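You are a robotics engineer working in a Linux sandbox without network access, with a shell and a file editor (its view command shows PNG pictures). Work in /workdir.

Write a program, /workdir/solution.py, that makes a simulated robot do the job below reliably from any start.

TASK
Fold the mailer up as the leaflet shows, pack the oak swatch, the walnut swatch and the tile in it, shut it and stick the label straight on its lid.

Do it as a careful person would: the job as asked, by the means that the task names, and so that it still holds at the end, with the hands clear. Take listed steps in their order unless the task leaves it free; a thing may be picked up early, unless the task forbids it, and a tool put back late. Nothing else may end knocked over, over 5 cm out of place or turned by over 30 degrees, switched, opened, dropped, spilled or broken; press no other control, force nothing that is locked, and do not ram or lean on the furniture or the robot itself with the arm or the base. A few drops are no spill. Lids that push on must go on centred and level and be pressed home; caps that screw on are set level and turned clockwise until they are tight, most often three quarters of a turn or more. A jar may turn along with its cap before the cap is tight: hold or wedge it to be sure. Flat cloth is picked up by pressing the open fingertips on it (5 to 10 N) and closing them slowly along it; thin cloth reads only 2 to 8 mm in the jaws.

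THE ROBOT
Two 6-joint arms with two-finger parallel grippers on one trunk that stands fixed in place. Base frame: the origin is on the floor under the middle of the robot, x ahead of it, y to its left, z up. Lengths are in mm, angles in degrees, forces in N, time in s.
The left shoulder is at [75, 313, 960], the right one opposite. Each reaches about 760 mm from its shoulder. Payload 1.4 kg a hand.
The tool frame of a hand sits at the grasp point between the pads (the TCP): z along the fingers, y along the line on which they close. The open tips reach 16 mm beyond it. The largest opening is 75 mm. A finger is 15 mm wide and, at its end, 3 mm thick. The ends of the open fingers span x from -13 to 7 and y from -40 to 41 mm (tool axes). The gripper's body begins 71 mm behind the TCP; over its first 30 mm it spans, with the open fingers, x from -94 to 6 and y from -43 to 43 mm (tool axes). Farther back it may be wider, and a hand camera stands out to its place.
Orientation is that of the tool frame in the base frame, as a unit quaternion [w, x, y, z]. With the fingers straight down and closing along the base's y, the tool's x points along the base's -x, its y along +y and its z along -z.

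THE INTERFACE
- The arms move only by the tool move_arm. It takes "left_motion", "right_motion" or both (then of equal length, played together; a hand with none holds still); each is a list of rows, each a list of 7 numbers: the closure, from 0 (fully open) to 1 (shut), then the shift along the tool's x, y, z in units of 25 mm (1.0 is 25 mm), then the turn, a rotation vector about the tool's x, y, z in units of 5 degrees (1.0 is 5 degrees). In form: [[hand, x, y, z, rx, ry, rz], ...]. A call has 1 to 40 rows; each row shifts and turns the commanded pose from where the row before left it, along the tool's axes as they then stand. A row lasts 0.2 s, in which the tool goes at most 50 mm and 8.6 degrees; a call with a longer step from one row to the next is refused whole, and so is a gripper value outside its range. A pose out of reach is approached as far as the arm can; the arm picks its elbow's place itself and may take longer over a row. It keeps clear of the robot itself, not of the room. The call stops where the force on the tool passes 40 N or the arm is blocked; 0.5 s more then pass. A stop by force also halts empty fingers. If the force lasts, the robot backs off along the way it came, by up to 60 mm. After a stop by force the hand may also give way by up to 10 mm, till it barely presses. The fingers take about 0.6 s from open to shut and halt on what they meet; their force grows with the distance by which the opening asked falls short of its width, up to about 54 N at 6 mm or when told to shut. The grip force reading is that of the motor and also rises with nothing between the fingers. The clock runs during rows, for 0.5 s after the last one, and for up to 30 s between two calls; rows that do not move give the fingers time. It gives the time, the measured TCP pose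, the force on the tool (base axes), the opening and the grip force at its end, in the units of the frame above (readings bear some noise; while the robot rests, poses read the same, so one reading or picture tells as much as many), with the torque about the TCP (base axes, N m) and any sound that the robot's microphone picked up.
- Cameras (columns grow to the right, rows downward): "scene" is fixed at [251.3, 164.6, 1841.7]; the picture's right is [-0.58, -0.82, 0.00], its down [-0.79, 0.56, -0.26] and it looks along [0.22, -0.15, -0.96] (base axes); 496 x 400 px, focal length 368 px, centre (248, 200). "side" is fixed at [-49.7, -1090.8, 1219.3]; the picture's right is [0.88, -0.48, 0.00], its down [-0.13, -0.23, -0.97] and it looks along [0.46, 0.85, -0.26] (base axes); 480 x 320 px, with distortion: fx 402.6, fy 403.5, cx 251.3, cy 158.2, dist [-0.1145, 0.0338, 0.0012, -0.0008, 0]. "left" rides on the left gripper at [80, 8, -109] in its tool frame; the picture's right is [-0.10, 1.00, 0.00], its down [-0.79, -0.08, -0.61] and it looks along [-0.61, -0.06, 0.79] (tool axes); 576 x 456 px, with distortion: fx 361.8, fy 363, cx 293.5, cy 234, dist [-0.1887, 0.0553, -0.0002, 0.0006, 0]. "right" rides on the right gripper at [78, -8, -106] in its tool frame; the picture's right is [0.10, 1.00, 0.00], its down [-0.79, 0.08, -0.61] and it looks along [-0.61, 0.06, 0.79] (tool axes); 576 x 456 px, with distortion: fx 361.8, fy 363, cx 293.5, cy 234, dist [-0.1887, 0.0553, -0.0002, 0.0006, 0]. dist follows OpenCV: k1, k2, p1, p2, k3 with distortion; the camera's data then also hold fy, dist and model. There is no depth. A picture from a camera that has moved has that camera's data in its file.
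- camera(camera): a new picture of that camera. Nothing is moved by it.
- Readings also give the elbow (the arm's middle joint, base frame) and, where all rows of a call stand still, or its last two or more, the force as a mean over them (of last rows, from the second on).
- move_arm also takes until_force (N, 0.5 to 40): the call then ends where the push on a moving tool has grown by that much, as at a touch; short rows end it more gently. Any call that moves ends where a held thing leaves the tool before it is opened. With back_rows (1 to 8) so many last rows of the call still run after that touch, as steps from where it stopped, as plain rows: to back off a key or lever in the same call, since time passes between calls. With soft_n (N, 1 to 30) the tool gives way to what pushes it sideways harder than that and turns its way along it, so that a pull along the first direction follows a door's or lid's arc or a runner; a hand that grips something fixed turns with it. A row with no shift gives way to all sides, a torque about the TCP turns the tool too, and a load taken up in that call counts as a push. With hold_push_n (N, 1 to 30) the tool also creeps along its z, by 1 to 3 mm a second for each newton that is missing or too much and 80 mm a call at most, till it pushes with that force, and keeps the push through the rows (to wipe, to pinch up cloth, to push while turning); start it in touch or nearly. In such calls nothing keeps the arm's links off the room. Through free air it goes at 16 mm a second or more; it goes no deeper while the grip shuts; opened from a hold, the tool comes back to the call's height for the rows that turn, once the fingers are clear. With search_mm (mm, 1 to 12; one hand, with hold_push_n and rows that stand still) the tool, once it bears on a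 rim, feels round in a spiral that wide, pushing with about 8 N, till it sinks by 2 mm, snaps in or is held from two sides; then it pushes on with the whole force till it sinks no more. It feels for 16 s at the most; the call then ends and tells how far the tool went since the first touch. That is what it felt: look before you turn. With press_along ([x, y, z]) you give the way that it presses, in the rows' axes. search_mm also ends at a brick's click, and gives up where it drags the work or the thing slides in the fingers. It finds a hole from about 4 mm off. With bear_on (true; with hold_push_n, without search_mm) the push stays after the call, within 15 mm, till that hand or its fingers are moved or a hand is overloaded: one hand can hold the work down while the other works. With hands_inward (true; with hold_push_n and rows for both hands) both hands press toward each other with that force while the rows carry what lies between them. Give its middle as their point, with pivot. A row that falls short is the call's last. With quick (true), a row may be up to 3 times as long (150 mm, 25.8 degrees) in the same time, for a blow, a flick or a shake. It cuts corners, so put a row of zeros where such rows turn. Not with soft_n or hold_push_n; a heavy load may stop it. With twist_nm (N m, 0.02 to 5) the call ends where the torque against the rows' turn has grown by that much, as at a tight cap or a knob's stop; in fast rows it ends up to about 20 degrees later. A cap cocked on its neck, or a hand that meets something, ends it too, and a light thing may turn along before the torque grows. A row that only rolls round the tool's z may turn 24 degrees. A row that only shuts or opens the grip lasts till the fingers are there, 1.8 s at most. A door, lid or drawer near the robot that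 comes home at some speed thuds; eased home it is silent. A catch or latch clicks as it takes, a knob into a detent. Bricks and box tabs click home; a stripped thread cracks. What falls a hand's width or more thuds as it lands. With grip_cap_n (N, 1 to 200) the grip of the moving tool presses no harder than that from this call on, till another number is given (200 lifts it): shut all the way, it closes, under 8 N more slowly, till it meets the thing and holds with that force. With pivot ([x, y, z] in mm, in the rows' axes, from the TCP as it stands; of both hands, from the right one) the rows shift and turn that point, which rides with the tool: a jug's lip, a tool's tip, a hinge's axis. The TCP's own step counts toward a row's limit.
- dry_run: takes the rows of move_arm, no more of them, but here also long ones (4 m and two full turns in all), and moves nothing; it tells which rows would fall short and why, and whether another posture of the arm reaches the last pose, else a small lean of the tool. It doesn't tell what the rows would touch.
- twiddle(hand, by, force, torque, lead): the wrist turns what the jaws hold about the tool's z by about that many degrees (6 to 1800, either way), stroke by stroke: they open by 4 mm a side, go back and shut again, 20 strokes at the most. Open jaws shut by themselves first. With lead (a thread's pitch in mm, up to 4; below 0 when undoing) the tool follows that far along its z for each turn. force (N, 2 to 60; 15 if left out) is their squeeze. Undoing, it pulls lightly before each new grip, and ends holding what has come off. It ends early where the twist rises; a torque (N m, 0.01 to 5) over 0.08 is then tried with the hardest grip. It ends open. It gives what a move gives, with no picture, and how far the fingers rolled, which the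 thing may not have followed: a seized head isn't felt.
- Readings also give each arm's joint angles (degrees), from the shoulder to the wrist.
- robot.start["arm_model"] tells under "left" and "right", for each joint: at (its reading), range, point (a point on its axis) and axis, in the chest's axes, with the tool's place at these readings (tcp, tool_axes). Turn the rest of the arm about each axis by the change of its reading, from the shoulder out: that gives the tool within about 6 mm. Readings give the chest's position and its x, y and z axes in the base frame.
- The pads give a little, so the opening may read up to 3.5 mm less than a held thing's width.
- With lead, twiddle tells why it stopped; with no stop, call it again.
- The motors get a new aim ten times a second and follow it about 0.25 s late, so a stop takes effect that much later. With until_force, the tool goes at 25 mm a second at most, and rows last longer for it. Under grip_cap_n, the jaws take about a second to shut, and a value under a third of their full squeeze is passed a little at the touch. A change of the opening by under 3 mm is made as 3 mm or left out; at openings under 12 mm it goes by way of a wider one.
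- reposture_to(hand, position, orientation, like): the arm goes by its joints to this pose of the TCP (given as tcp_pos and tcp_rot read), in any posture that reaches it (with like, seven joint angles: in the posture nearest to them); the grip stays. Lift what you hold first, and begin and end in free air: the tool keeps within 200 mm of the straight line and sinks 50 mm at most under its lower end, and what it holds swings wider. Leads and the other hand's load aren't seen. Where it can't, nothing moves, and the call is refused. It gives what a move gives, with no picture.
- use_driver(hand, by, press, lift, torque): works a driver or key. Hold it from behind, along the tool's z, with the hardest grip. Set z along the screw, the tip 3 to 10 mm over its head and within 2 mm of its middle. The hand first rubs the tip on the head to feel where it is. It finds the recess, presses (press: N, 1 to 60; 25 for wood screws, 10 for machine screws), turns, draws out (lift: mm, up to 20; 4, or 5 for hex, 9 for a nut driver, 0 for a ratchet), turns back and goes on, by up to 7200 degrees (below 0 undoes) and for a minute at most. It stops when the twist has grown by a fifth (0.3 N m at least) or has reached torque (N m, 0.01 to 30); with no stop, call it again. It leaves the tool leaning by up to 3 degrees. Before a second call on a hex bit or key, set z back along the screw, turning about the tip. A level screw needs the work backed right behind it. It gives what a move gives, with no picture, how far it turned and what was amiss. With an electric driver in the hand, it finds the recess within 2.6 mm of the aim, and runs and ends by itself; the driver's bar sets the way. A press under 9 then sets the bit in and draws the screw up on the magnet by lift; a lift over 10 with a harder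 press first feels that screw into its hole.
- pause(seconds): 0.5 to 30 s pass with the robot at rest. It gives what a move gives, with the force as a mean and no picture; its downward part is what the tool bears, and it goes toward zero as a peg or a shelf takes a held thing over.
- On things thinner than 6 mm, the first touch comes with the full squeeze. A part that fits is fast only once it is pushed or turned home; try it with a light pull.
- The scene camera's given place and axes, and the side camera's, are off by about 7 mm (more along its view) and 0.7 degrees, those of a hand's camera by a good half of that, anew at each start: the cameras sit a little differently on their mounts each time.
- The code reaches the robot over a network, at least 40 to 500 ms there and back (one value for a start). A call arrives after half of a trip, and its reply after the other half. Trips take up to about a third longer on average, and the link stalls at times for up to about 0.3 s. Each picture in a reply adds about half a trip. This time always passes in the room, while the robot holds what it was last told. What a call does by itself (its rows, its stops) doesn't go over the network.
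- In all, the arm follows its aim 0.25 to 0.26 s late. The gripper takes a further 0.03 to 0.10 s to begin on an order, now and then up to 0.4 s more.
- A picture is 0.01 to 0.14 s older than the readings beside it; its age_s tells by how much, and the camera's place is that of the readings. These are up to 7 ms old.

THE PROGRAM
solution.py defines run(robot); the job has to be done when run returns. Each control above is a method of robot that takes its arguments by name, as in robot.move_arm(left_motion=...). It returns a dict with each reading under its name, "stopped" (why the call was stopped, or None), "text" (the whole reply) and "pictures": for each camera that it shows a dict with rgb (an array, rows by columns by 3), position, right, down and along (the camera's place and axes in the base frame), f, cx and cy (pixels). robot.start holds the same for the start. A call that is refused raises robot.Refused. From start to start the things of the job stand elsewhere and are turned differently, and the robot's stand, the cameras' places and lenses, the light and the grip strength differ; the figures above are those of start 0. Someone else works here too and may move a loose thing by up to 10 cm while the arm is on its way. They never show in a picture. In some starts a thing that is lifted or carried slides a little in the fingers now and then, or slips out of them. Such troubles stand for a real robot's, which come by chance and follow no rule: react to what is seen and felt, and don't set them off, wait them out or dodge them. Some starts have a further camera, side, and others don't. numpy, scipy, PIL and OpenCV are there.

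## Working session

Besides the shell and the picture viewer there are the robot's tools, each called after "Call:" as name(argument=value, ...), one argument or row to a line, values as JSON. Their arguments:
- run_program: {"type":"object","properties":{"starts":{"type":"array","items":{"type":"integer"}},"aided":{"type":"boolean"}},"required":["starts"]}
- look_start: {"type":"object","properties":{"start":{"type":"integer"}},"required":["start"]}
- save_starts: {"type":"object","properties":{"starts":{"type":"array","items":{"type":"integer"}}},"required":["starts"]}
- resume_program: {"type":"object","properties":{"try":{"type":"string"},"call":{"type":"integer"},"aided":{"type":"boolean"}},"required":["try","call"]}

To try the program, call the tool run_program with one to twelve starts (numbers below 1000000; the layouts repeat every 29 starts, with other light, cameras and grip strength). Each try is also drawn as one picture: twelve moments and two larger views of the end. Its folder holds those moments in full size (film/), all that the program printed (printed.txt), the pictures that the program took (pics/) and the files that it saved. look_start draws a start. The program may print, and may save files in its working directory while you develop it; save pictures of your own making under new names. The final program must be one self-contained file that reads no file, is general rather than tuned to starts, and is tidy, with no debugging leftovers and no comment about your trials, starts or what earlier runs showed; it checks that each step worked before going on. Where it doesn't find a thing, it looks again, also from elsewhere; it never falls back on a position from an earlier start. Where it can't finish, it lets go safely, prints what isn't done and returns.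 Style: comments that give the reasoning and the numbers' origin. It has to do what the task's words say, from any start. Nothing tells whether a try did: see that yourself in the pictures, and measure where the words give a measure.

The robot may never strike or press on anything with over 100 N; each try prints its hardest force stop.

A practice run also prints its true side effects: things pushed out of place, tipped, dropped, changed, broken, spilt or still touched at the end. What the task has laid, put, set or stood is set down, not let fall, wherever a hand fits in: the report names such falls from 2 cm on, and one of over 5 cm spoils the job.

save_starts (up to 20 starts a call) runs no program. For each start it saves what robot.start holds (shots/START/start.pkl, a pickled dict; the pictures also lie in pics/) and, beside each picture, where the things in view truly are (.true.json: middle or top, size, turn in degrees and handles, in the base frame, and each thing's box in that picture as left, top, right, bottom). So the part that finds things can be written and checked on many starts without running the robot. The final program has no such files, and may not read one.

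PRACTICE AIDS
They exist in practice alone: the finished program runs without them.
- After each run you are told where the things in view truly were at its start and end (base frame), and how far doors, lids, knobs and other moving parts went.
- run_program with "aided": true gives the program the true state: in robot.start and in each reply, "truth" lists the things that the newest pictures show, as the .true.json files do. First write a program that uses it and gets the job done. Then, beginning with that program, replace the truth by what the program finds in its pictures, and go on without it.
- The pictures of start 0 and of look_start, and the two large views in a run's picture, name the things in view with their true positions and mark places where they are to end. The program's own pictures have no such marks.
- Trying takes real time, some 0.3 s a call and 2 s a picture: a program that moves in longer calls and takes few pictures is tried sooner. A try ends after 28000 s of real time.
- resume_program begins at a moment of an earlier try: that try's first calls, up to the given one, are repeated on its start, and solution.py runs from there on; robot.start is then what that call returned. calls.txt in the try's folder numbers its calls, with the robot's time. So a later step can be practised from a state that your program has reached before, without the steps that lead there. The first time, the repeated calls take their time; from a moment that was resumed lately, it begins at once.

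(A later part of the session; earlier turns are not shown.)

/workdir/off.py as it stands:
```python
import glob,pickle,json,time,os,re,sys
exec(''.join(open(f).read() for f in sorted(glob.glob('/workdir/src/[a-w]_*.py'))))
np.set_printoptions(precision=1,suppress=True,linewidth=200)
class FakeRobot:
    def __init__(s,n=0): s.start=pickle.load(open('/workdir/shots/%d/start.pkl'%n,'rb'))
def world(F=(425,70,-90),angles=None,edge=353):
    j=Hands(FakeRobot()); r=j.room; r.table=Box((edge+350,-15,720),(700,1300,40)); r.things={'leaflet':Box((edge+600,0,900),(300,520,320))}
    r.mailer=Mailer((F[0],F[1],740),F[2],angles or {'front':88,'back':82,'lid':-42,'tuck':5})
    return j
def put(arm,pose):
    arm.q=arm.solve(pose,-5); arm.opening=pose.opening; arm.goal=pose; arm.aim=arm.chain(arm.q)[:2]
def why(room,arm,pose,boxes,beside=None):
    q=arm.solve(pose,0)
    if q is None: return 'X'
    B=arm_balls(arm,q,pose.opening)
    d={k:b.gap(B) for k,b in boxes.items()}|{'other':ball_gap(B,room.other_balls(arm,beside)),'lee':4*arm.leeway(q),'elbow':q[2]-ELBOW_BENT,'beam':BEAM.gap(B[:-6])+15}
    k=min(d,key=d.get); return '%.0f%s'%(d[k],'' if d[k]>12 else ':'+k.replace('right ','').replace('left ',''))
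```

```bash
cd /workdir && wc -l src/*.py && cat src/f_state.py && cat ev.py lk.py
```

```text
    73 src/a_geom.py
   300 src/b_arm.py
   181 src/c_model.py
   269 src/d_vision.py
   195 src/e_shape.py
   167 src/f_find.py
   141 src/f_state.py
    99 src/g_a_hands.py
   145 src/g_look.py
   193 src/h_move.py
   226 src/i_fold.py
    61 src/j_pack.py
   130 src/k_shut.py
   111 src/l_label.py
   109 src/m_job.py
    83 src/n_job.py
   110 src/x_dev.py
  2593 total

# ---------------------------------------------------------------- how far the mailer is folded


def borne_by(name):
    """The panel and all that hang on it."""
    return [name] + [each for child in CREASES if PANELS[child][0] == name for each in borne_by(child)]


BORNE = np.array([[each in borne_by(name) for each in NAMES] for name in CREASES])
# Creases that are bent in one stroke with another, and about how far for each degree of that.
FOLLOWERS = {"back": {"lid": -.6}} | {side + " outer": {side + " top": 1, side + " inner": 1} for side in ("left", "right")}


class Sighting:
    """A view made ready for matching the mailer's edges."""

    def __init__(self, view):
        self.view, self.shift = view, np.zeros(2)       # shift: the pixels by which the camera's place is off
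        self.card = view.masked(view.warmth / CARD_WARMTH)
        dx, dy = (np.stack([cv2.Sobel(image, -1, *order) / 8 for image in (np.log(view.grey), view.warmth)])
                  for order in ((1, 0), (0, 1)))
        self.energy = np.dstack([view.masked(cv2.GaussianBlur(each.sum(0), (0, 0), 1)) for each in (dx * dx, dx * dy, dy * dy)])

    def scale(self, mailer):
        """Pixels to a millimetre."""
        return self.view.focal[0] / norm(mailer.origin - self.view.eye)

    def edges(self, mailer, reach):
        """The visible rim, how far off the picture has each point's edge, and how plainly (0 to 1)."""
        rim, reach = visible_rim(self.view, mailer), np.ceil(2 * reach * self.scale(mailer)) / 2
        pixels, (x, y) = rim.pixels + self.shift, rim.normals.T
        offsets = np.arange(-reach, reach + .01, .5)
        energy = sample(self.energy, pixels[:, None] + rim.normals[:, None] * offsets[:, None])
        across = np.sqrt(np.abs(np.einsum("nij,jn->ni", energy, [x * x, 2 * x * y, y * y])))
        line, strength = find_peaks(across, offsets)
        step, fall = find_steps(self.card, pixels, rim.normals, reach)
        # Grain and corrugation change the brightness by up to 2 % a pixel, a change of shading by 6 %.
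        plain = np.where(rim.free, np.maximum(ramp(fall, .2, .5), .5 * ramp(strength, .02, .06)), ramp(strength, .02, .06))
        return rim, np.where(rim.free & (fall > .35), step, line), plain

    def support(self, mailer):
        """For each panel, the millimetres of its rim that should show, and of those that do."""
        rim, _, plain = self.edges(mailer, 1.5)
        length = np.isfinite(plain) * rim.length / self.scale(mailer)
        return np.array([np.bincount(RIM_OWNER[rim.index], each, len(NAMES)) for each in (length, length * np.nan_to_num(plain))])


def support(sightings, mailer):
    return sum(each.support(mailer) for each in sightings)


def merit(sightings, mailer):
    expected, found = support(sightings, mailer).sum(1)
    return found - .55 * expected


def place_mailer(view, mailer, yaws):
    """Where on the table its shape, as the scene camera would see it, best covers what is brown."""
    ground, best = whole_table(view, mailer.origin[2], 4), (-np.inf, mailer)
    brown = ramp(ground.warm, .08, .18)
    for yaw in yaws:
        turned, outlines = mailer.shifted(0, 0, yaw), []
        for name, R, t in zip(NAMES, *turned.frames()):
            rays = np.array(PANELS[name][3]) @ R[:, :2].T + t - view.eye
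            outlines.append((view.eye - mailer.origin + rays * (mailer.origin[2] - view.eye[2]) / rays[:, 2:])[:, :2])
        score, place, _ = ground.match(brown, outlines, [0], 6)
        best = max(best, (score, Mailer(place, turned.yaw, mailer.angles)), key=lambda each: each[0])
    return best[1]


def refine(sightings, mailer, fixed, reaches):
    """Least squares on the edges: the place, the creases that are not fixed, and each picture's shift."""
    spread = np.r_[20, 20, 20, [.1 if name in fixed else 6 for name in CREASES],
                   np.repeat([each.view.slack for each in sightings], 2)]
    total = np.r_[np.zeros(3 + len(CREASES)), np.concatenate([each.shift for each in sightings])]
    for reach in reaches:
        creases = [Crease(mailer, name) for name in CREASES]
        axes, origins = np.array([Z] + [c.axis for c in creases]), np.array([mailer.origin] + [c.origin for c in creases])
        normal, right = np.diag(spread ** -2.), -total / spread ** 2
        for k, each in enumerate(sightings):
            rim, off, plain = each.edges(mailer, reach)
            places = rim_points(mailer, rim.index, rim.sink)[0]
            pixels = each.view.pixels(places)
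            outward = np.stack([((each.view.pixels(places + axis) - pixels) * rim.normals).sum(1) for axis in (X, Y, Z)], 1)
            rates = np.zeros((len(places), len(spread)))
            rates[:, :2] = outward[:, :2]
            rates[:, 2:3 + len(CREASES)] = np.radians((np.cross(axes, places[:, None] - origins) * outward[:, None]).sum(2))
            rates[:, 3:3 + len(CREASES)] *= BORNE[:, RIM_OWNER[rim.index]].T
            rates[:, 3 + len(CREASES) + 2 * k:][:, :2] = rim.normals
            off = off + ((rim.pixels - pixels) * rim.normals).sum(1) * rim.free
            scale = each.scale(mailer)
            weights = np.nan_to_num(plain ** 2 * np.where(rim.free, 1, .3) * rim.length / (RIM_SPACING * scale)
                                    / (1 + (off / (.5 * reach * scale)) ** 2) / (.4 + scale ** 2))
            rates = np.nan_to_num(rates)
            normal += rates.T @ (weights[:, None] * rates)
            right += rates.T @ (weights * np.nan_to_num(off))
        change = np.linalg.solve(normal, right)
        total += change
        mailer = mailer.shifted(*change[:3]).folded({name: mailer.angles[name] + by for name, by in zip(CREASES, change[3:])})
        for each, shift in zip(sightings, total[3 + len(CREASES):].reshape(-1, 2)):
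            each.shift = shift
    return mailer


def scan_crease(sightings, mailer, name):
    """The mailer with that crease as the pictures support it best, if they do so clearly better."""
    angles = np.arange(-84 if name == "lid" else -32, 101 if name in ("front", "lid") or name in FOLLOWERS else 141, 4.)
    shapes = [{name: angle} for angle in angles]
    if name in FOLLOWERS:
        shapes += [{name: angle} | {other: share * angle for other, share in FOLLOWERS[name].items()}
                   for angle in angles if 0 <= angle <= 92]
    shapes = [mailer.folded(shape) for shape in shapes]
    merits = [merit(sightings, shape) for shape in shapes]
    return shapes[np.argmax(merits)] if max(merits) > merit(sightings, mailer) + 15 else mailer


def latched(mailer):
    """The creases that the side walls' tabs hold square."""
    angle, held = mailer.angles, []
    for side in ("left", "right"):
        if angle[side + " outer"] > 78 and angle[side + " top"] + angle[side + " inner"] > 150:
            held += [side + part for part in (" outer", " top", " inner", " front ear", " back ear")]
    return held + ["front", "back"] * (len(held) == 10)


def fit_mailer(views, guess, bent, yaws):
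    """The mailer as the views show it (the first is the scene camera's), and the share of its rim found."""
    sightings = [Sighting(view) for view in views]
    fixed = [name for name in latched(guess) if name not in bent]
    starts = [refine(sightings, start, CREASES, (12, 8, 5, 3)) for start in (guess, place_mailer(views[0], guess, yaws))]
    mailer = max(starts, key=lambda start: merit(sightings, start))
    for doubtful in (bent, ()):
        mailer = refine(sightings, mailer, fixed, (5, 4, 3))
        for name in CREASES:
            expected, found = support(sightings, mailer)[:, NAMES.index(name)]
            if name not in fixed and (name in doubtful or found < .6 * expected - 10):
                mailer = scan_crease(sightings, mailer, name)
    mailer = refine(sightings, mailer, fixed, (4, 3, 2.5, 2.5))
    expected, found = support(sightings, mailer).sum(1)
    return mailer.folded(dict.fromkeys(latched(mailer), 90.)), found / max(expected, 1)
from lk import *
from multiprocessing import Pool
exec(re.search(r'SHORT=.*',open('src/x_dev.py').read())[0])
USE=eval(os.environ.get('USE','(0,1,2,3,4)'))
def one(f):
    d=load(f); T=d['T']; t=time.time(); V=[v for i,v in enumerate(d['V']) if i in USE]
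    M,share=fit_mailer(V,d['G'],d['creases'],range(-30,31,3))
    L=latched(T); hid=['tuck','left wing','right wing'] if T.angles['lid']>85 else []
    return dict(f=f,pose=np.r_[T.own(M.origin)[:2],wrap(M.yaw-T.yaw)],err={k:M.angles[k]-T.angles[k] for k in CREASES if (k not in L or k not in latched(M)) and k not in hid},T=T.angles,share=share,t=time.time()-t,tag=d['tag'],tilt=d['raw']['mailer'].get('tilt',0))
if __name__=='__main__':
    F=[f for p in sys.argv[1].split(',') for f in files(p) if 'park' not in f]; lim=float(sys.argv[2]) if len(sys.argv)>2 else 4
    if len(sys.argv)>3: F=[f for f in F if re.search(sys.argv[3],f)]
    cv2.setNumThreads(1); R=[r for r in Pool(2).map(one,F,1) if r['tilt']<10]; pickle.dump(R,open('cache/ev.pkl','wb'))
    for r in R:
        bad={k:e for k,e in r['err'].items() if abs(e)>lim}
        if bad or np.abs(r['pose']).max()>2.5 or r['share']<.7: print(r['f'][14:-4].replace('_start','_').replace('look_',''),r['pose'],'%.2f'%r['share'],*['%s%.0f%+.0f'%(SHORT[k],r['T'][k],e) for k,e in bad.items()])
    P=np.array([r['pose'] for r in R]); print(len(R),'pose mean',P.mean(0),'sd',P.std(0),'share',np.percentile([r['share'] for r in R],(0,5,50)).round(2).tolist(),'t %.1f'%np.mean([r['t'] for r in R]))
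    print(*['%s %+.1f~%.1f'%(SHORT[k],np.median(e),np.percentile(np.abs(e),90)) for k in CREASES for e in [[r['err'][k] for r in R if k in r['err'] and abs(r['T'][k])>5]] if e])
from off import *
def files(pat='067_*'):
    return sorted(glob.glob('/workdir/runs/%s/look_*.pkl'%pat),key=lambda f:(f.split('/')[3],int(f.split('/')[4].split('_')[1])))
def mkview(v):
    V=View(v['data']); V.eye,V.axes=v['eye'],v['axes']; V.hidden=np.unpackbits(v['hidden'])[:V.light.size].reshape(V.light.shape)>0
    V.doubt=vec(1,1,1,.05,.05,.05) if v['cam']=='scene' else vec(1.2,1.2,1.2,.2,.2,.2)
    take_table_colour(V,740.); V.cam=v['cam']; V.slack=.2 if V.cam=='scene' else 1.5; return V
def load(f):
    d=pickle.load(open(f,'rb')); d['V']=[mkview(v) for v in d['views']]; d['T']=Mailer(*d['true']); d['G']=Mailer(*d['guess']); return d
def draw(V,M,size=(400,300),over=True,around=None,img=None):
    P=V.pixels(rim_points(around or M,slice(None),np.zeros(len(RIM_OWNER)))[0]); lo,hi=np.nanmin(P,0),np.nanmax(P,0)
    H,W=V.light.shape; lo=np.maximum(lo,0); hi=np.minimum(hi,(W,H)); k=min(size/(hi-lo+12)); c=(lo+hi)/2
    A=np.array([[k,0,size[0]/2-k*c[0]],[0,k,size[1]/2-k*c[1]]]); im=cv2.warpAffine(V.rgb if img is None else img,A,size,flags=cv2.INTER_CUBIC)
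    if over:
        X3=rim_points(M,slice(None),np.zeros(len(RIM_OWNER)))[0]; far=M.hit(V.eye,X3-V.eye)[1]
        for p in (V.pixels(X3[far>.985])@A[:,:2].T+A[:,2]):
            if np.isfinite(p).all(): cv2.circle(im,np.round(p).astype(int).tolist(),0,(0,255,0),-1)
    return im
def sheet(rows,name):
    from PIL import Image
    Image.fromarray(np.vstack([np.hstack(r) for r in rows])).save('/workdir/v/'+name+'.png')
```

```bash
cd /workdir && cat src/c_model.py src/d_vision.py
```

```text
# ---------------------------------------------------------------- the mailer
# Its own axes, from the middle of its floor: u to the right as seen from the front wall, v toward
# the lid, w up. The die-cut outline was traced from close pictures of the flat blank.

CARD = 2.6                      # thickness
HALF_LENGTH, HALF_WIDTH, WALL = 93.3, 56.5, 63.2       # between the creases
EAR_HINGE, WING_HINGE, LID_HINGE, TUCK_HINGE = 90.0, 82.0, 119.7, 229.3
SIDE_EDGE, TUCK_EDGE = 225.0, 286.0
RIM_SPACING = 5.0               # of the points that stand for its outline


def both_halves(right_half):
    return right_half + [(-u, v) for u, v in reversed(right_half)]


def panels():
    """name: (parent, a point of its crease, the flat direction away from that crease, outline)"""
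    found = {
        "floor": (None, (0, 0), (0, 1), both_halves([(93.3, -56.5), (93.3, 56.5)])),
        "front": ("floor", (0, -56.5), (0, -1),
                  both_halves([(0.1, -109), (5, -110.3), (8.7, -114), (10, -119), (90, -119), (90, -56.5)])),
        "back": ("floor", (0, 56.5), (0, 1), both_halves([(90, 56.5), (90, 119.7)])),
        "lid": ("back", (0, LID_HINGE), (0, 1), both_halves([(82, LID_HINGE), (82, TUCK_HINGE)])),
        "tuck": ("lid", (0, TUCK_HINGE), (0, 1),
                 both_halves([(77, TUCK_HINGE), (77, 265), (74, 275), (66, 283), (55, 286)])),
    }
    ear = [(90, 59.5), (142, 59.5), (142, 102), (118, 116), (90, 117.5)]
    for side, s in (("right", 1), ("left", -1)):
        for name, parent, crease, outline in (
                ("front ear", "front", 90, [(u, -v) for u, v in ear]),
                ("back ear", "back", 90, ear),
                ("outer", "floor", 93.3, [(93.3, -57), (156.4, -57), (156.4, 57), (93.3, 57)]),
                ("top", side + " outer", 156.4, [(156.4, -55), (163.1, -55), (163.1, 55), (156.4, 55)]),
                ("inner", side + " top", 163.1,
                 [(163.1, -53.5), (225, -50.5), (225, -39), (227, -39), (227, -19), (225, -19), (225, 19),
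                  (227, 19), (227, 39), (225, 39), (225, 50.5), (163.1, 53.5)]),
                ("wing", "lid", 82, [(82, 122), (98, 128), (112, 138), (124, 152), (136, 170), (137, 204),
                                     (82, 223)])):
            found[side + " " + name] = (parent, (s * crease, 0), (s, 0), [(s * u, v) for u, v in outline])
    return found


PANELS = panels()
NAMES = list(PANELS)
CREASES = NAMES[1:]


def panel_map():
    """Which panel each square millimetre of the flat blank belongs to (-1: none)."""
    grid = np.full((440, 480), -1, np.int16)
    for i, name in enumerate(NAMES):
        corners = np.round((np.array(PANELS[name][3]) + (240, 130)) * 16).astype(np.int32)
        cv2.fillPoly(grid, [corners], i, shift=4)
    return grid


def outline_points():
    """Points along each panel's rim: their panel, flat place and outward direction."""
    owner, places, normals = [], [], []
    for i, name in enumerate(NAMES):
        corners = np.array(PANELS[name][3], float)
        sense = np.sign(cv2.contourArea(corners.astype(np.float32), oriented=True))
        for a, b in zip(corners, np.roll(corners, -1, 0)):
            count = int(round(norm(b - a) / RIM_SPACING))
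            for k in range(count):
                along = unit(b - a)
                owner.append(i)
                places.append([*(a + (b - a) * (k + .5) / count), 0])
                normals.append([sense * along[1], -sense * along[0], 0])
    return np.array(owner), np.array(places), np.array(normals)


PANEL_MAP = panel_map()
RIM_OWNER, RIM_PLACE, RIM_NORMAL = outline_points()
OUTER_RIM = PANEL_MAP[tuple((RIM_PLACE + 6 * RIM_NORMAL + (240.5, 130.5, 0)).astype(int).T[1::-1])] < 0


class Mailer:
    """Where the mailer lies and how far each crease is folded (0 flat, 90 as in the finished box)."""

    def __init__(self, origin, yaw, angles=None):
        self.origin, self.yaw = np.array(origin, float), float(yaw)     # origin lies on the table top
        self.angles = dict.fromkeys(CREASES, 0.0) | dict(angles or {})
        self.axes, self.known_frames = turn(Z * yaw), None

    def folded(self, angles):
        return Mailer(self.origin, self.yaw, self.angles | angles)

    def shifted(self, dx, dy, dyaw):
        return Mailer(self.origin + (dx, dy, 0), self.yaw + dyaw, self.angles)

    def toward(self, other, t):
        return Mailer(self.origin + (other.origin - self.origin) * t, self.yaw + (other.yaw - self.yaw) * t,
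                      self.angles)

    def nearest(self, place):
        """That place, with its yaw counted the short way round from here."""
        return Mailer(place.origin, self.yaw + wrap(place.yaw - self.yaw), self.angles)

    def point(self, u, v, w=0.0):
        return self.origin + self.axes @ (u, v, w)

    def own(self, p):
        return (p - self.origin) @ self.axes

    def pose(self, place, heading, tilt=0, lean=0, opening=0.0, push=(0, 0, 0)):
        """A pose in the mailer's axes; heading 0 points from the front wall to the lid, 90 to the left."""
        return Pose(self.point(*place), tool(self.yaw + 90 + heading, tilt, lean), opening, self.axes @ push)

    def frames(self):
        """For each panel, the turn and shift that take its flat middle plane to the room."""
        if not self.known_frames:
            frames = {"floor": (self.axes, self.origin + Z * CARD / 2)}
            for name in CREASES:
                parent, crease, away, _ = PANELS[name]
                fold, crease = turn(vec(away[1], -away[0], 0) * self.angles[name]), vec(*crease, 0)
                R, t = frames[parent]
                frames[name] = R @ fold, t + R @ (crease - fold @ crease)
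            self.known_frames = [np.array(each) for each in zip(*frames.values())]
        return self.known_frames

    def on(self, name, u, v, w=0.0):
        """Where a point of the flat blank has got to with its panel; w is toward the inside face."""
        R, t = self.frames()
        i = NAMES.index(name)
        return R[i] @ (u, v, w) + t[i]

    def hit(self, eye, rays):
        """The first panel that each ray meets (-1: none) and how far along the ray."""
        first, nearest = np.full(len(rays), -1), np.full(len(rays), np.inf)
        for i, (R, t) in enumerate(zip(*self.frames())):
            start, way = (eye - t) @ R, rays @ R
            far = -start[2] / np.where(np.abs(way[:, 2]) < 1e-9, 1e-9, way[:, 2])
            cell = np.clip(start[:2] + far[:, None] * way[:, :2] + (240.5, 130.5), 0, (479, 439)).astype(int)
            met = (PANEL_MAP[cell[:, 1], cell[:, 0]] == i) & (far > 0) & (far < nearest)
            first[met], nearest[met] = i, far[met]
        return first, nearest


class Crease:
    """Places and hand poses about one crease. Angles count from the panel's flat position.

    facing (1 or -1) says whether the hand faces along the crease's u or v, or against it."""

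    def __init__(self, mailer, name, facing=1):
        parent, point, away, _ = PANELS[name]
        R, t = (each[NAMES.index(parent)] for each in mailer.frames())
        self.origin, self.out, self.up = R @ (*point, 0) + t, R @ (*away, 0), R[:, 2]
        self.along = R @ (abs(away[1]), abs(away[0]), 0)
        self.ahead, self.axis = facing * self.along, np.cross(self.out, self.up)

    def radial(self, angle):
        return cos(angle) * self.out + sin(angle) * self.up

    def flat(self, along, out, up=0.0):
        return self.origin + along * self.along + out * self.out + up * self.up

    def polar(self, along, radius, angle, inward=0.0):
        return self.flat(along, 0) + radius * self.radial(angle) + inward * self.radial(angle + 90)

    def own(self, p):
        """Along the crease, distance from it and angle about it."""
        along, out, up = (p - self.origin) @ np.array([self.along, self.out, self.up]).T
        return vec(along, np.hypot(out, up), bearing((out, up)))

    def pose(self, p, angle, tilt, opening=0.0, finger=0, push=(0, 0, 0)):
        """Fingers parallel to the panel at that angle, pointing at the crease and tilted ahead.

        At p is the leading corner of the inner fingertip (finger 1), of the outer one (-1) or between them."""
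        z = cos(tilt) * -self.radial(angle) + sin(tilt) * self.ahead
        x = cos(tilt) * -self.ahead - sin(tilt) * self.radial(angle)
        to_finger = finger * opening / 2 * self.radial(angle + 90)
        return Pose(p - to_finger - TIP_HALF * np.sign(tilt) * x, np.array([x, np.cross(z, x), z]).T, opening,
                    push, np.cross(to_finger, push))


def flap_depth(name):
    """From a panel's crease to its far edge, without the inner walls' tabs."""
    _, point, away, outline = PANELS[name]
    return float(((np.array(outline) - point) @ away).max()) - 2 * ("inner" in name)

# ---------------------------------------------------------------- pictures


class View:
    """A picture with its camera's lens and place."""

    def __init__(self, data):
        self.rgb = np.asarray(data["rgb"])
        self.focal = vec(data["f"], data.get("fy", data["f"]))
        self.centre = vec(data["cx"], data["cy"])
        self.dist = np.array(data.get("dist", np.zeros(5)), float)
        u, _, vt = np.linalg.svd(np.array([data["right"], data["down"], data["along"]], float).T)
        self.eye, self.axes = np.array(data["position"], float), u @ vt
        self.doubt = vec(8, 8, 12, .8, .8, .8)      # of the place and turn of the camera
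        self.slack = .2                             # pixels by which it is still off once it is calibrated
        soft = cv2.GaussianBlur(self.rgb.astype(np.float32), (0, 0), .7) + 2
        self.light, self.grey = soft.max(2), soft.mean(2)
        # Card is brown and the table blue-grey; this ratio tells them apart in sun and shade alike.
        self.warmth = (soft[..., 0] - soft[..., 2]) / (soft[..., 0] + soft[..., 2])
        self.hidden = np.zeros(self.light.shape, bool)

    def nudged(self, change):
        other = object.__new__(View)
        other.__dict__.update(self.__dict__, eye=self.eye + change[:3], axes=turn(change[3:6]) @ self.axes)
        return other

    def pixels(self, points):
        """Where points show; NaN behind the camera or far to its side, where the lens model fails."""
        local = (np.asarray(points, float) - self.eye) @ self.axes
        flat = local[..., :2] / np.maximum(local[..., 2:], 1e-6)
        flat[(np.abs(flat) > 1.5).any(-1)] = np.nan
        x, y = flat[..., 0], flat[..., 1]
        k1, k2, p1, p2, k3 = self.dist
        r = x * x + y * y
        bend = 1 + r * (k1 + r * (k2 + r * k3))
        return self.centre + self.focal * np.stack([x * bend + 2 * p1 * x * y + p2 * (r + 2 * x * x),
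                                                    y * bend + p1 * (r + 2 * y * y) + 2 * p2 * x * y], -1)

    def rays(self, pixels):
        seen = ((np.asarray(pixels, float) - self.centre) / self.focal).reshape(-1, 1, 2)
        if not len(seen):
            return np.zeros((0, 3))
        flat = cv2.undistortPointsIter(seen, np.eye(3), self.dist, None, None, (3, 20, 1e-8))[:, 0]
        return np.c_[flat, np.ones(len(flat))] @ self.axes.T

    def on_level(self, pixels, z):
        rays = self.rays(pixels)
        return self.eye + rays * (z - self.eye[2]) / rays[:, 2:]

    def masked(self, image):
        return np.where(self.hidden, np.nan, image).astype(np.float32)

    def hide(self, balls, margin):
        """Mark what these balls cover."""
        mask, far = self.hidden.astype(np.uint8), (balls[:, :3] - self.eye) @ self.axes[:, 2]
        for pixel, radius in zip(self.pixels(balls[:, :3]), (balls[:, 3] + margin) * self.focal[0] / far):
            if np.isfinite(pixel).all():
                cv2.circle(mask, np.round(pixel).astype(int).tolist(), int(radius) + 1, 1, -1)
        self.hidden = mask > 0

    def hide_black(self):
        """Mark the black hands: broad, dark and without colour."""
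        dark = (self.light < .45 * np.percentile(self.light, 75)) & (self.warmth < .14)
        dark = cv2.morphologyEx(dark.astype(np.uint8), cv2.MORPH_OPEN, np.ones((5, 5)))
        self.hidden |= cv2.dilate(dark, np.ones((7, 7))) > 0


def sample(image, pixels):
    """The image between its pixels; NaN outside of it."""
    where = np.nan_to_num(pixels, nan=-9).astype(np.float32)
    shape = where.shape[:-1]
    where = where.reshape(-1, shape[-1], 2)
    if not where.size:
        return np.zeros(shape + image.shape[2:], np.float32)
    values = cv2.remap(image, where[..., 0], where[..., 1], cv2.INTER_LINEAR,
                       borderMode=cv2.BORDER_CONSTANT, borderValue=(np.nan,) * 3)
    return values.reshape(shape + image.shape[2:])


def rim_points(mailer, chosen, sink):
    """Room places and outward directions of rim points, sink mm off the card's middle plane."""
    R, t = mailer.frames()
    owner = RIM_OWNER[chosen]
    places = RIM_PLACE[chosen] + np.outer(sink, Z)
    return np.einsum("nij,nj->ni", R[owner], places) + t[owner], np.einsum("nij,nj->ni", R[owner], RIM_NORMAL[chosen])


Rim = namedtuple("Rim", "index sink pixels normals length free")


def visible_rim(view, mailer):
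    """The rim points at which the picture should show an edge, with the outward direction there and the
    pixels of edge that each stands for. Free ones stand out against what is not card."""
    R, t = mailer.frames()
    places, outward = rim_points(mailer, slice(None), np.zeros(len(RIM_OWNER)))
    faces, to_eye = R[RIM_OWNER, :, 2], view.eye - places
    # A cut edge turned toward the camera is dark, and reads as half card; else the near face bounds it.
    sink = np.where((to_eye * outward).sum(1) > 0, 0, np.sign((to_eye * faces).sum(1)) * CARD / 2)
    places = places + faces * sink[:, None]
    pixels = view.pixels(places)
    along = view.pixels(places + np.cross(faces, outward)) - pixels
    length = np.linalg.norm(along, axis=1)
    normals = along[:, ::-1] * (1, -1) / np.maximum(length, 1e-9)[:, None]
    normals *= np.sign(((view.pixels(places + outward) - pixels) * normals).sum(1, keepdims=True))
    size = vec(*view.light.shape[::-1])
    i = np.flatnonzero((np.abs(pixels - size / 2) < size / 2 + 40).all(1) & np.isfinite(normals).all(1))
    distance = np.linalg.norm(to_eye[i], axis=1)
    gap = np.maximum(2.0, 3.0 * view.focal[0] / distance)[:, None]
    probes = view.rays(np.concatenate([pixels[i] + k * gap * normals[i] for k in (-1, 1, 2)]))
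    met, far = (each.reshape(4, -1) for each in mailer.hit(view.eye, np.vstack([probes, -to_eye[i]])))
    free = (met[0] >= 0) & (met[1] < 0) & (met[2] < 0)
    flush = (np.abs(R[:, :, 2] @ R[:, :, 2].T) > .9)[RIM_OWNER[i], met[:2]] & (met[:2] >= 0)
    flush &= np.abs(((to_eye[i] + t[met[:2]] - view.eye) * R[met[:2], :, 2]).sum(2)) < 6
    shown = free | ~flush.all(0) & ((1 - far[3]) * distance < 3)
    i = i[shown]
    return Rim(i, sink[i] * free[shown], pixels[i], normals[i], RIM_SPACING * length[i], free[shown])


def free_rim(view, mailer):
    rim = visible_rim(view, mailer)
    return [each[rim.free] for each in rim[:4]]


def find_peaks(profiles, offsets):
    """The offset about which each profile is highest, and its height; NaN if part of it is not seen."""
    whole, profiles = np.isfinite(profiles).all(1), np.nan_to_num(profiles)
    near = np.abs(offsets - offsets[profiles.argmax(1), None]) < 3
    weights = np.clip(profiles - .7 * profiles.max(1, keepdims=True), 0, None) * near
    return (weights * offsets).sum(1) / (weights.sum(1) + 1e-9), np.where(whole, profiles.max(1), np.nan)


def find_steps(image, pixels, normals, reach):
    """How far along each normal the image falls most steeply, and by how much."""
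    offsets = np.arange(-reach - 2, reach + 2.01, .5)
    profile = sample(image, pixels[:, None] + normals[:, None] * offsets[:, None])
    return find_peaks((profile[:, :-8] + profile[:, 2:-6] - profile[:, 6:-2] - profile[:, 8:]) / 2, offsets[4:-4])


CARD_WARMTH = 0.3       # above the table's


def card_edges(view, mailer, reach):
    """Rim points matched to the picture, and the share of those in sight that found an edge."""
    chosen, sink, pixels, normals = free_rim(view, mailer)
    offsets, falls = find_steps(view.masked(view.warmth / CARD_WARMTH), pixels, normals, reach)
    good = np.nan_to_num(falls) > .35
    found = (pixels + offsets[:, None] * normals)[good]
    return (chosen[good], sink[good], found, normals[good]), good.sum() / max(np.isfinite(falls).sum(), 1)


def edge_errors(view, mailer, edges):
    chosen, sink, found, normals = edges
    return np.nan_to_num(((view.pixels(rim_points(mailer, chosen, sink)[0]) - found) * normals).sum(1), nan=30)


def fit_flat(view, mailer):
    """The flat blank's place in one view."""
    for reach in (6, 4, 3, 2):
        edges, _ = card_edges(view, mailer, reach)
        mailer = mailer.shifted(*least_squares(
            lambda x: np.r_[edge_errors(view, mailer.shifted(*x), edges), x / 30], np.zeros(3), loss="cauchy",
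            f_scale=reach / 4).x)
    return mailer


def sight_blank(view, mailer, doubt):
    """Fit a camera's place to the flat blank: the change that puts it right, and how well that is known."""
    _, _, pixels, normals = free_rim(view, mailer)
    if len(pixels) < 40:
        return None
    # Up to 6 degrees and 20 mm of error shift the picture by some 60 pixels: find that shift first.
    image = view.masked(np.clip(view.warmth / CARD_WARMTH, -.2, 1))
    shifts = np.stack(np.meshgrid(*[np.arange(-66, 67, 3)] * 2), -1).reshape(-1, 1, 2)
    contrast = sample(image, pixels - 5 * normals + shifts) - sample(image, pixels + 5 * normals + shifts)
    dx, dy = shifts[np.nansum(contrast, 1).argmax(), 0]
    change = np.r_[0, 0, 0, np.degrees(view.axes @ (dy, -dx, 0) / view.focal[0])]
    for reach in (14, 10, 7, 5, 3, 3):
        edges, share = card_edges(view.nudged(change), mailer, reach)
        if len(edges[0]) < 40:
            return None
        fit = least_squares(lambda x: np.r_[edge_errors(view.nudged(x), mailer, edges), x / doubt],
                            change, loss="cauchy", f_scale=reach / 5, max_nfev=12)
        change = fit.x
    if share < .6 or np.median(np.abs(fit.fun)) > .7:
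        return None
    return change, np.linalg.inv(fit.jac.T @ fit.jac)


FINGER_CORNERS = np.array([[6.5, -39, 15.5], [6.5, 39, 15.5]])      # topmost in a hand camera's picture


def finger_pixels(light, guesses):
    """The tops of the two open black fingers in a picture that is light around them, or None."""
    found = []
    for guess in guesses:
        left, top = np.round(guess).astype(int) - 32
        patch = cv2.resize(light[top:top + 72, left:left + 64], None, fx=4, fy=4, interpolation=cv2.INTER_CUBIC)
        black, behind = np.percentile(patch, 3), np.median(patch[:32])
        labels = cv2.connectedComponents((patch < (black + behind) / 2).astype(np.uint8))[1]
        if behind < 1.6 * black or not labels[-1].any():
            return None
        rows, columns = np.nonzero(labels == np.bincount(labels[-1][labels[-1] > 0]).argmax())
        if rows.min() < 8:
            return None
        crown = (rows >= rows.min() + 6) & (rows < rows.min() + 12)
        found.append((left, top) + (vec(columns[crown].mean(), rows.min()) + .5) / 4 - .5)
    return np.array(found)


class HandView(View):
    """A picture from a hand, placed by what is known of that arm's errors."""

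    def __init__(self, data, arm):
        super().__init__(data)
        p, R = arm.read_pose
        self.arm, self.q, self.torques = arm, arm.q.copy(), arm.weight_torques(arm.q)
        self.mount = R.T @ (self.eye - p), R.T @ self.axes
        self.eye, self.axes = self.placed(arm.error)
        self.doubt, self.slack = vec(1.2, 1.2, 1.2, .2, .2, .2), 1.5
        self.hide_black()

    def mounted(self, error):
        return self.mount[0] + error[21:24], turn(error[18:21]) @ self.mount[1]

    def placed(self, error, q=None):
        p, R = self.arm.truly(self.q, error, self.torques) if q is None else self.arm.truly(q, error)
        eye, axes = self.mounted(error)
        return p + R @ eye, R @ axes

    def foreseen(self, q):
        """The camera as it will stand at those joint readings."""
        view = self.nudged(np.zeros(6))
        view.eye, view.axes = self.placed(self.arm.error, q)
        return view

    def own_fingers(self, error):
        """The pixels at which the open fingers' corners should show."""
        view = self.nudged(np.zeros(6))
        view.eye, view.axes = self.mounted(error)
        return view.pixels(FINGER_CORNERS)


def calibrate(sightings, fingers, mailer):
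    """Fit both arms' errors and the blank's place to the sightings; returns the blank and the worst miss."""
    arms = list(fingers)
    weights = []
    for view, seen, spread in sightings:
        # The joints' play isn't modelled: it leaves about a millimetre and 0.2 degrees in each sighting.
        weights.append(np.linalg.cholesky(np.linalg.inv(spread + np.diag(view.doubt ** 2))).T)

    def misses(x):
        errors = {arm: x[4 + 24 * i:28 + 24 * i] for i, arm in enumerate(arms)}
        swivel, out = turn(Z * x[3]), []
        for (view, seen, _), weight in zip(sightings, weights):
            eye, axes = view.placed(errors[view.arm])
            eye = mailer.origin + swivel.T @ (eye - mailer.origin - x[:3])
            out.append(weight @ np.r_[eye - seen.eye, rotvec(swivel.T @ axes @ seen.axes.T)])
        for arm, (view, pixels) in fingers.items():
            out += [(errors[arm] - ERROR_USUAL) / ERROR_SPREAD, (view.own_fingers(errors[arm]) - pixels).ravel() / .7]
        return np.concatenate(out + [x[:4] / 100])

    start = np.concatenate([np.zeros(4)] + [arm.error for arm in arms])
    fit = least_squares(misses, start, loss="soft_l1", f_scale=2, x_scale="jac", max_nfev=25)
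    for i, arm in enumerate(arms):
        arm.error = fit.x[4 + 24 * i:28 + 24 * i]
    each = np.linalg.norm(fit.fun[:6 * len(sightings)].reshape(-1, 6), axis=1)
    return Mailer(mailer.origin + fit.x[:3], mailer.yaw + fit.x[3], mailer.angles), each
```

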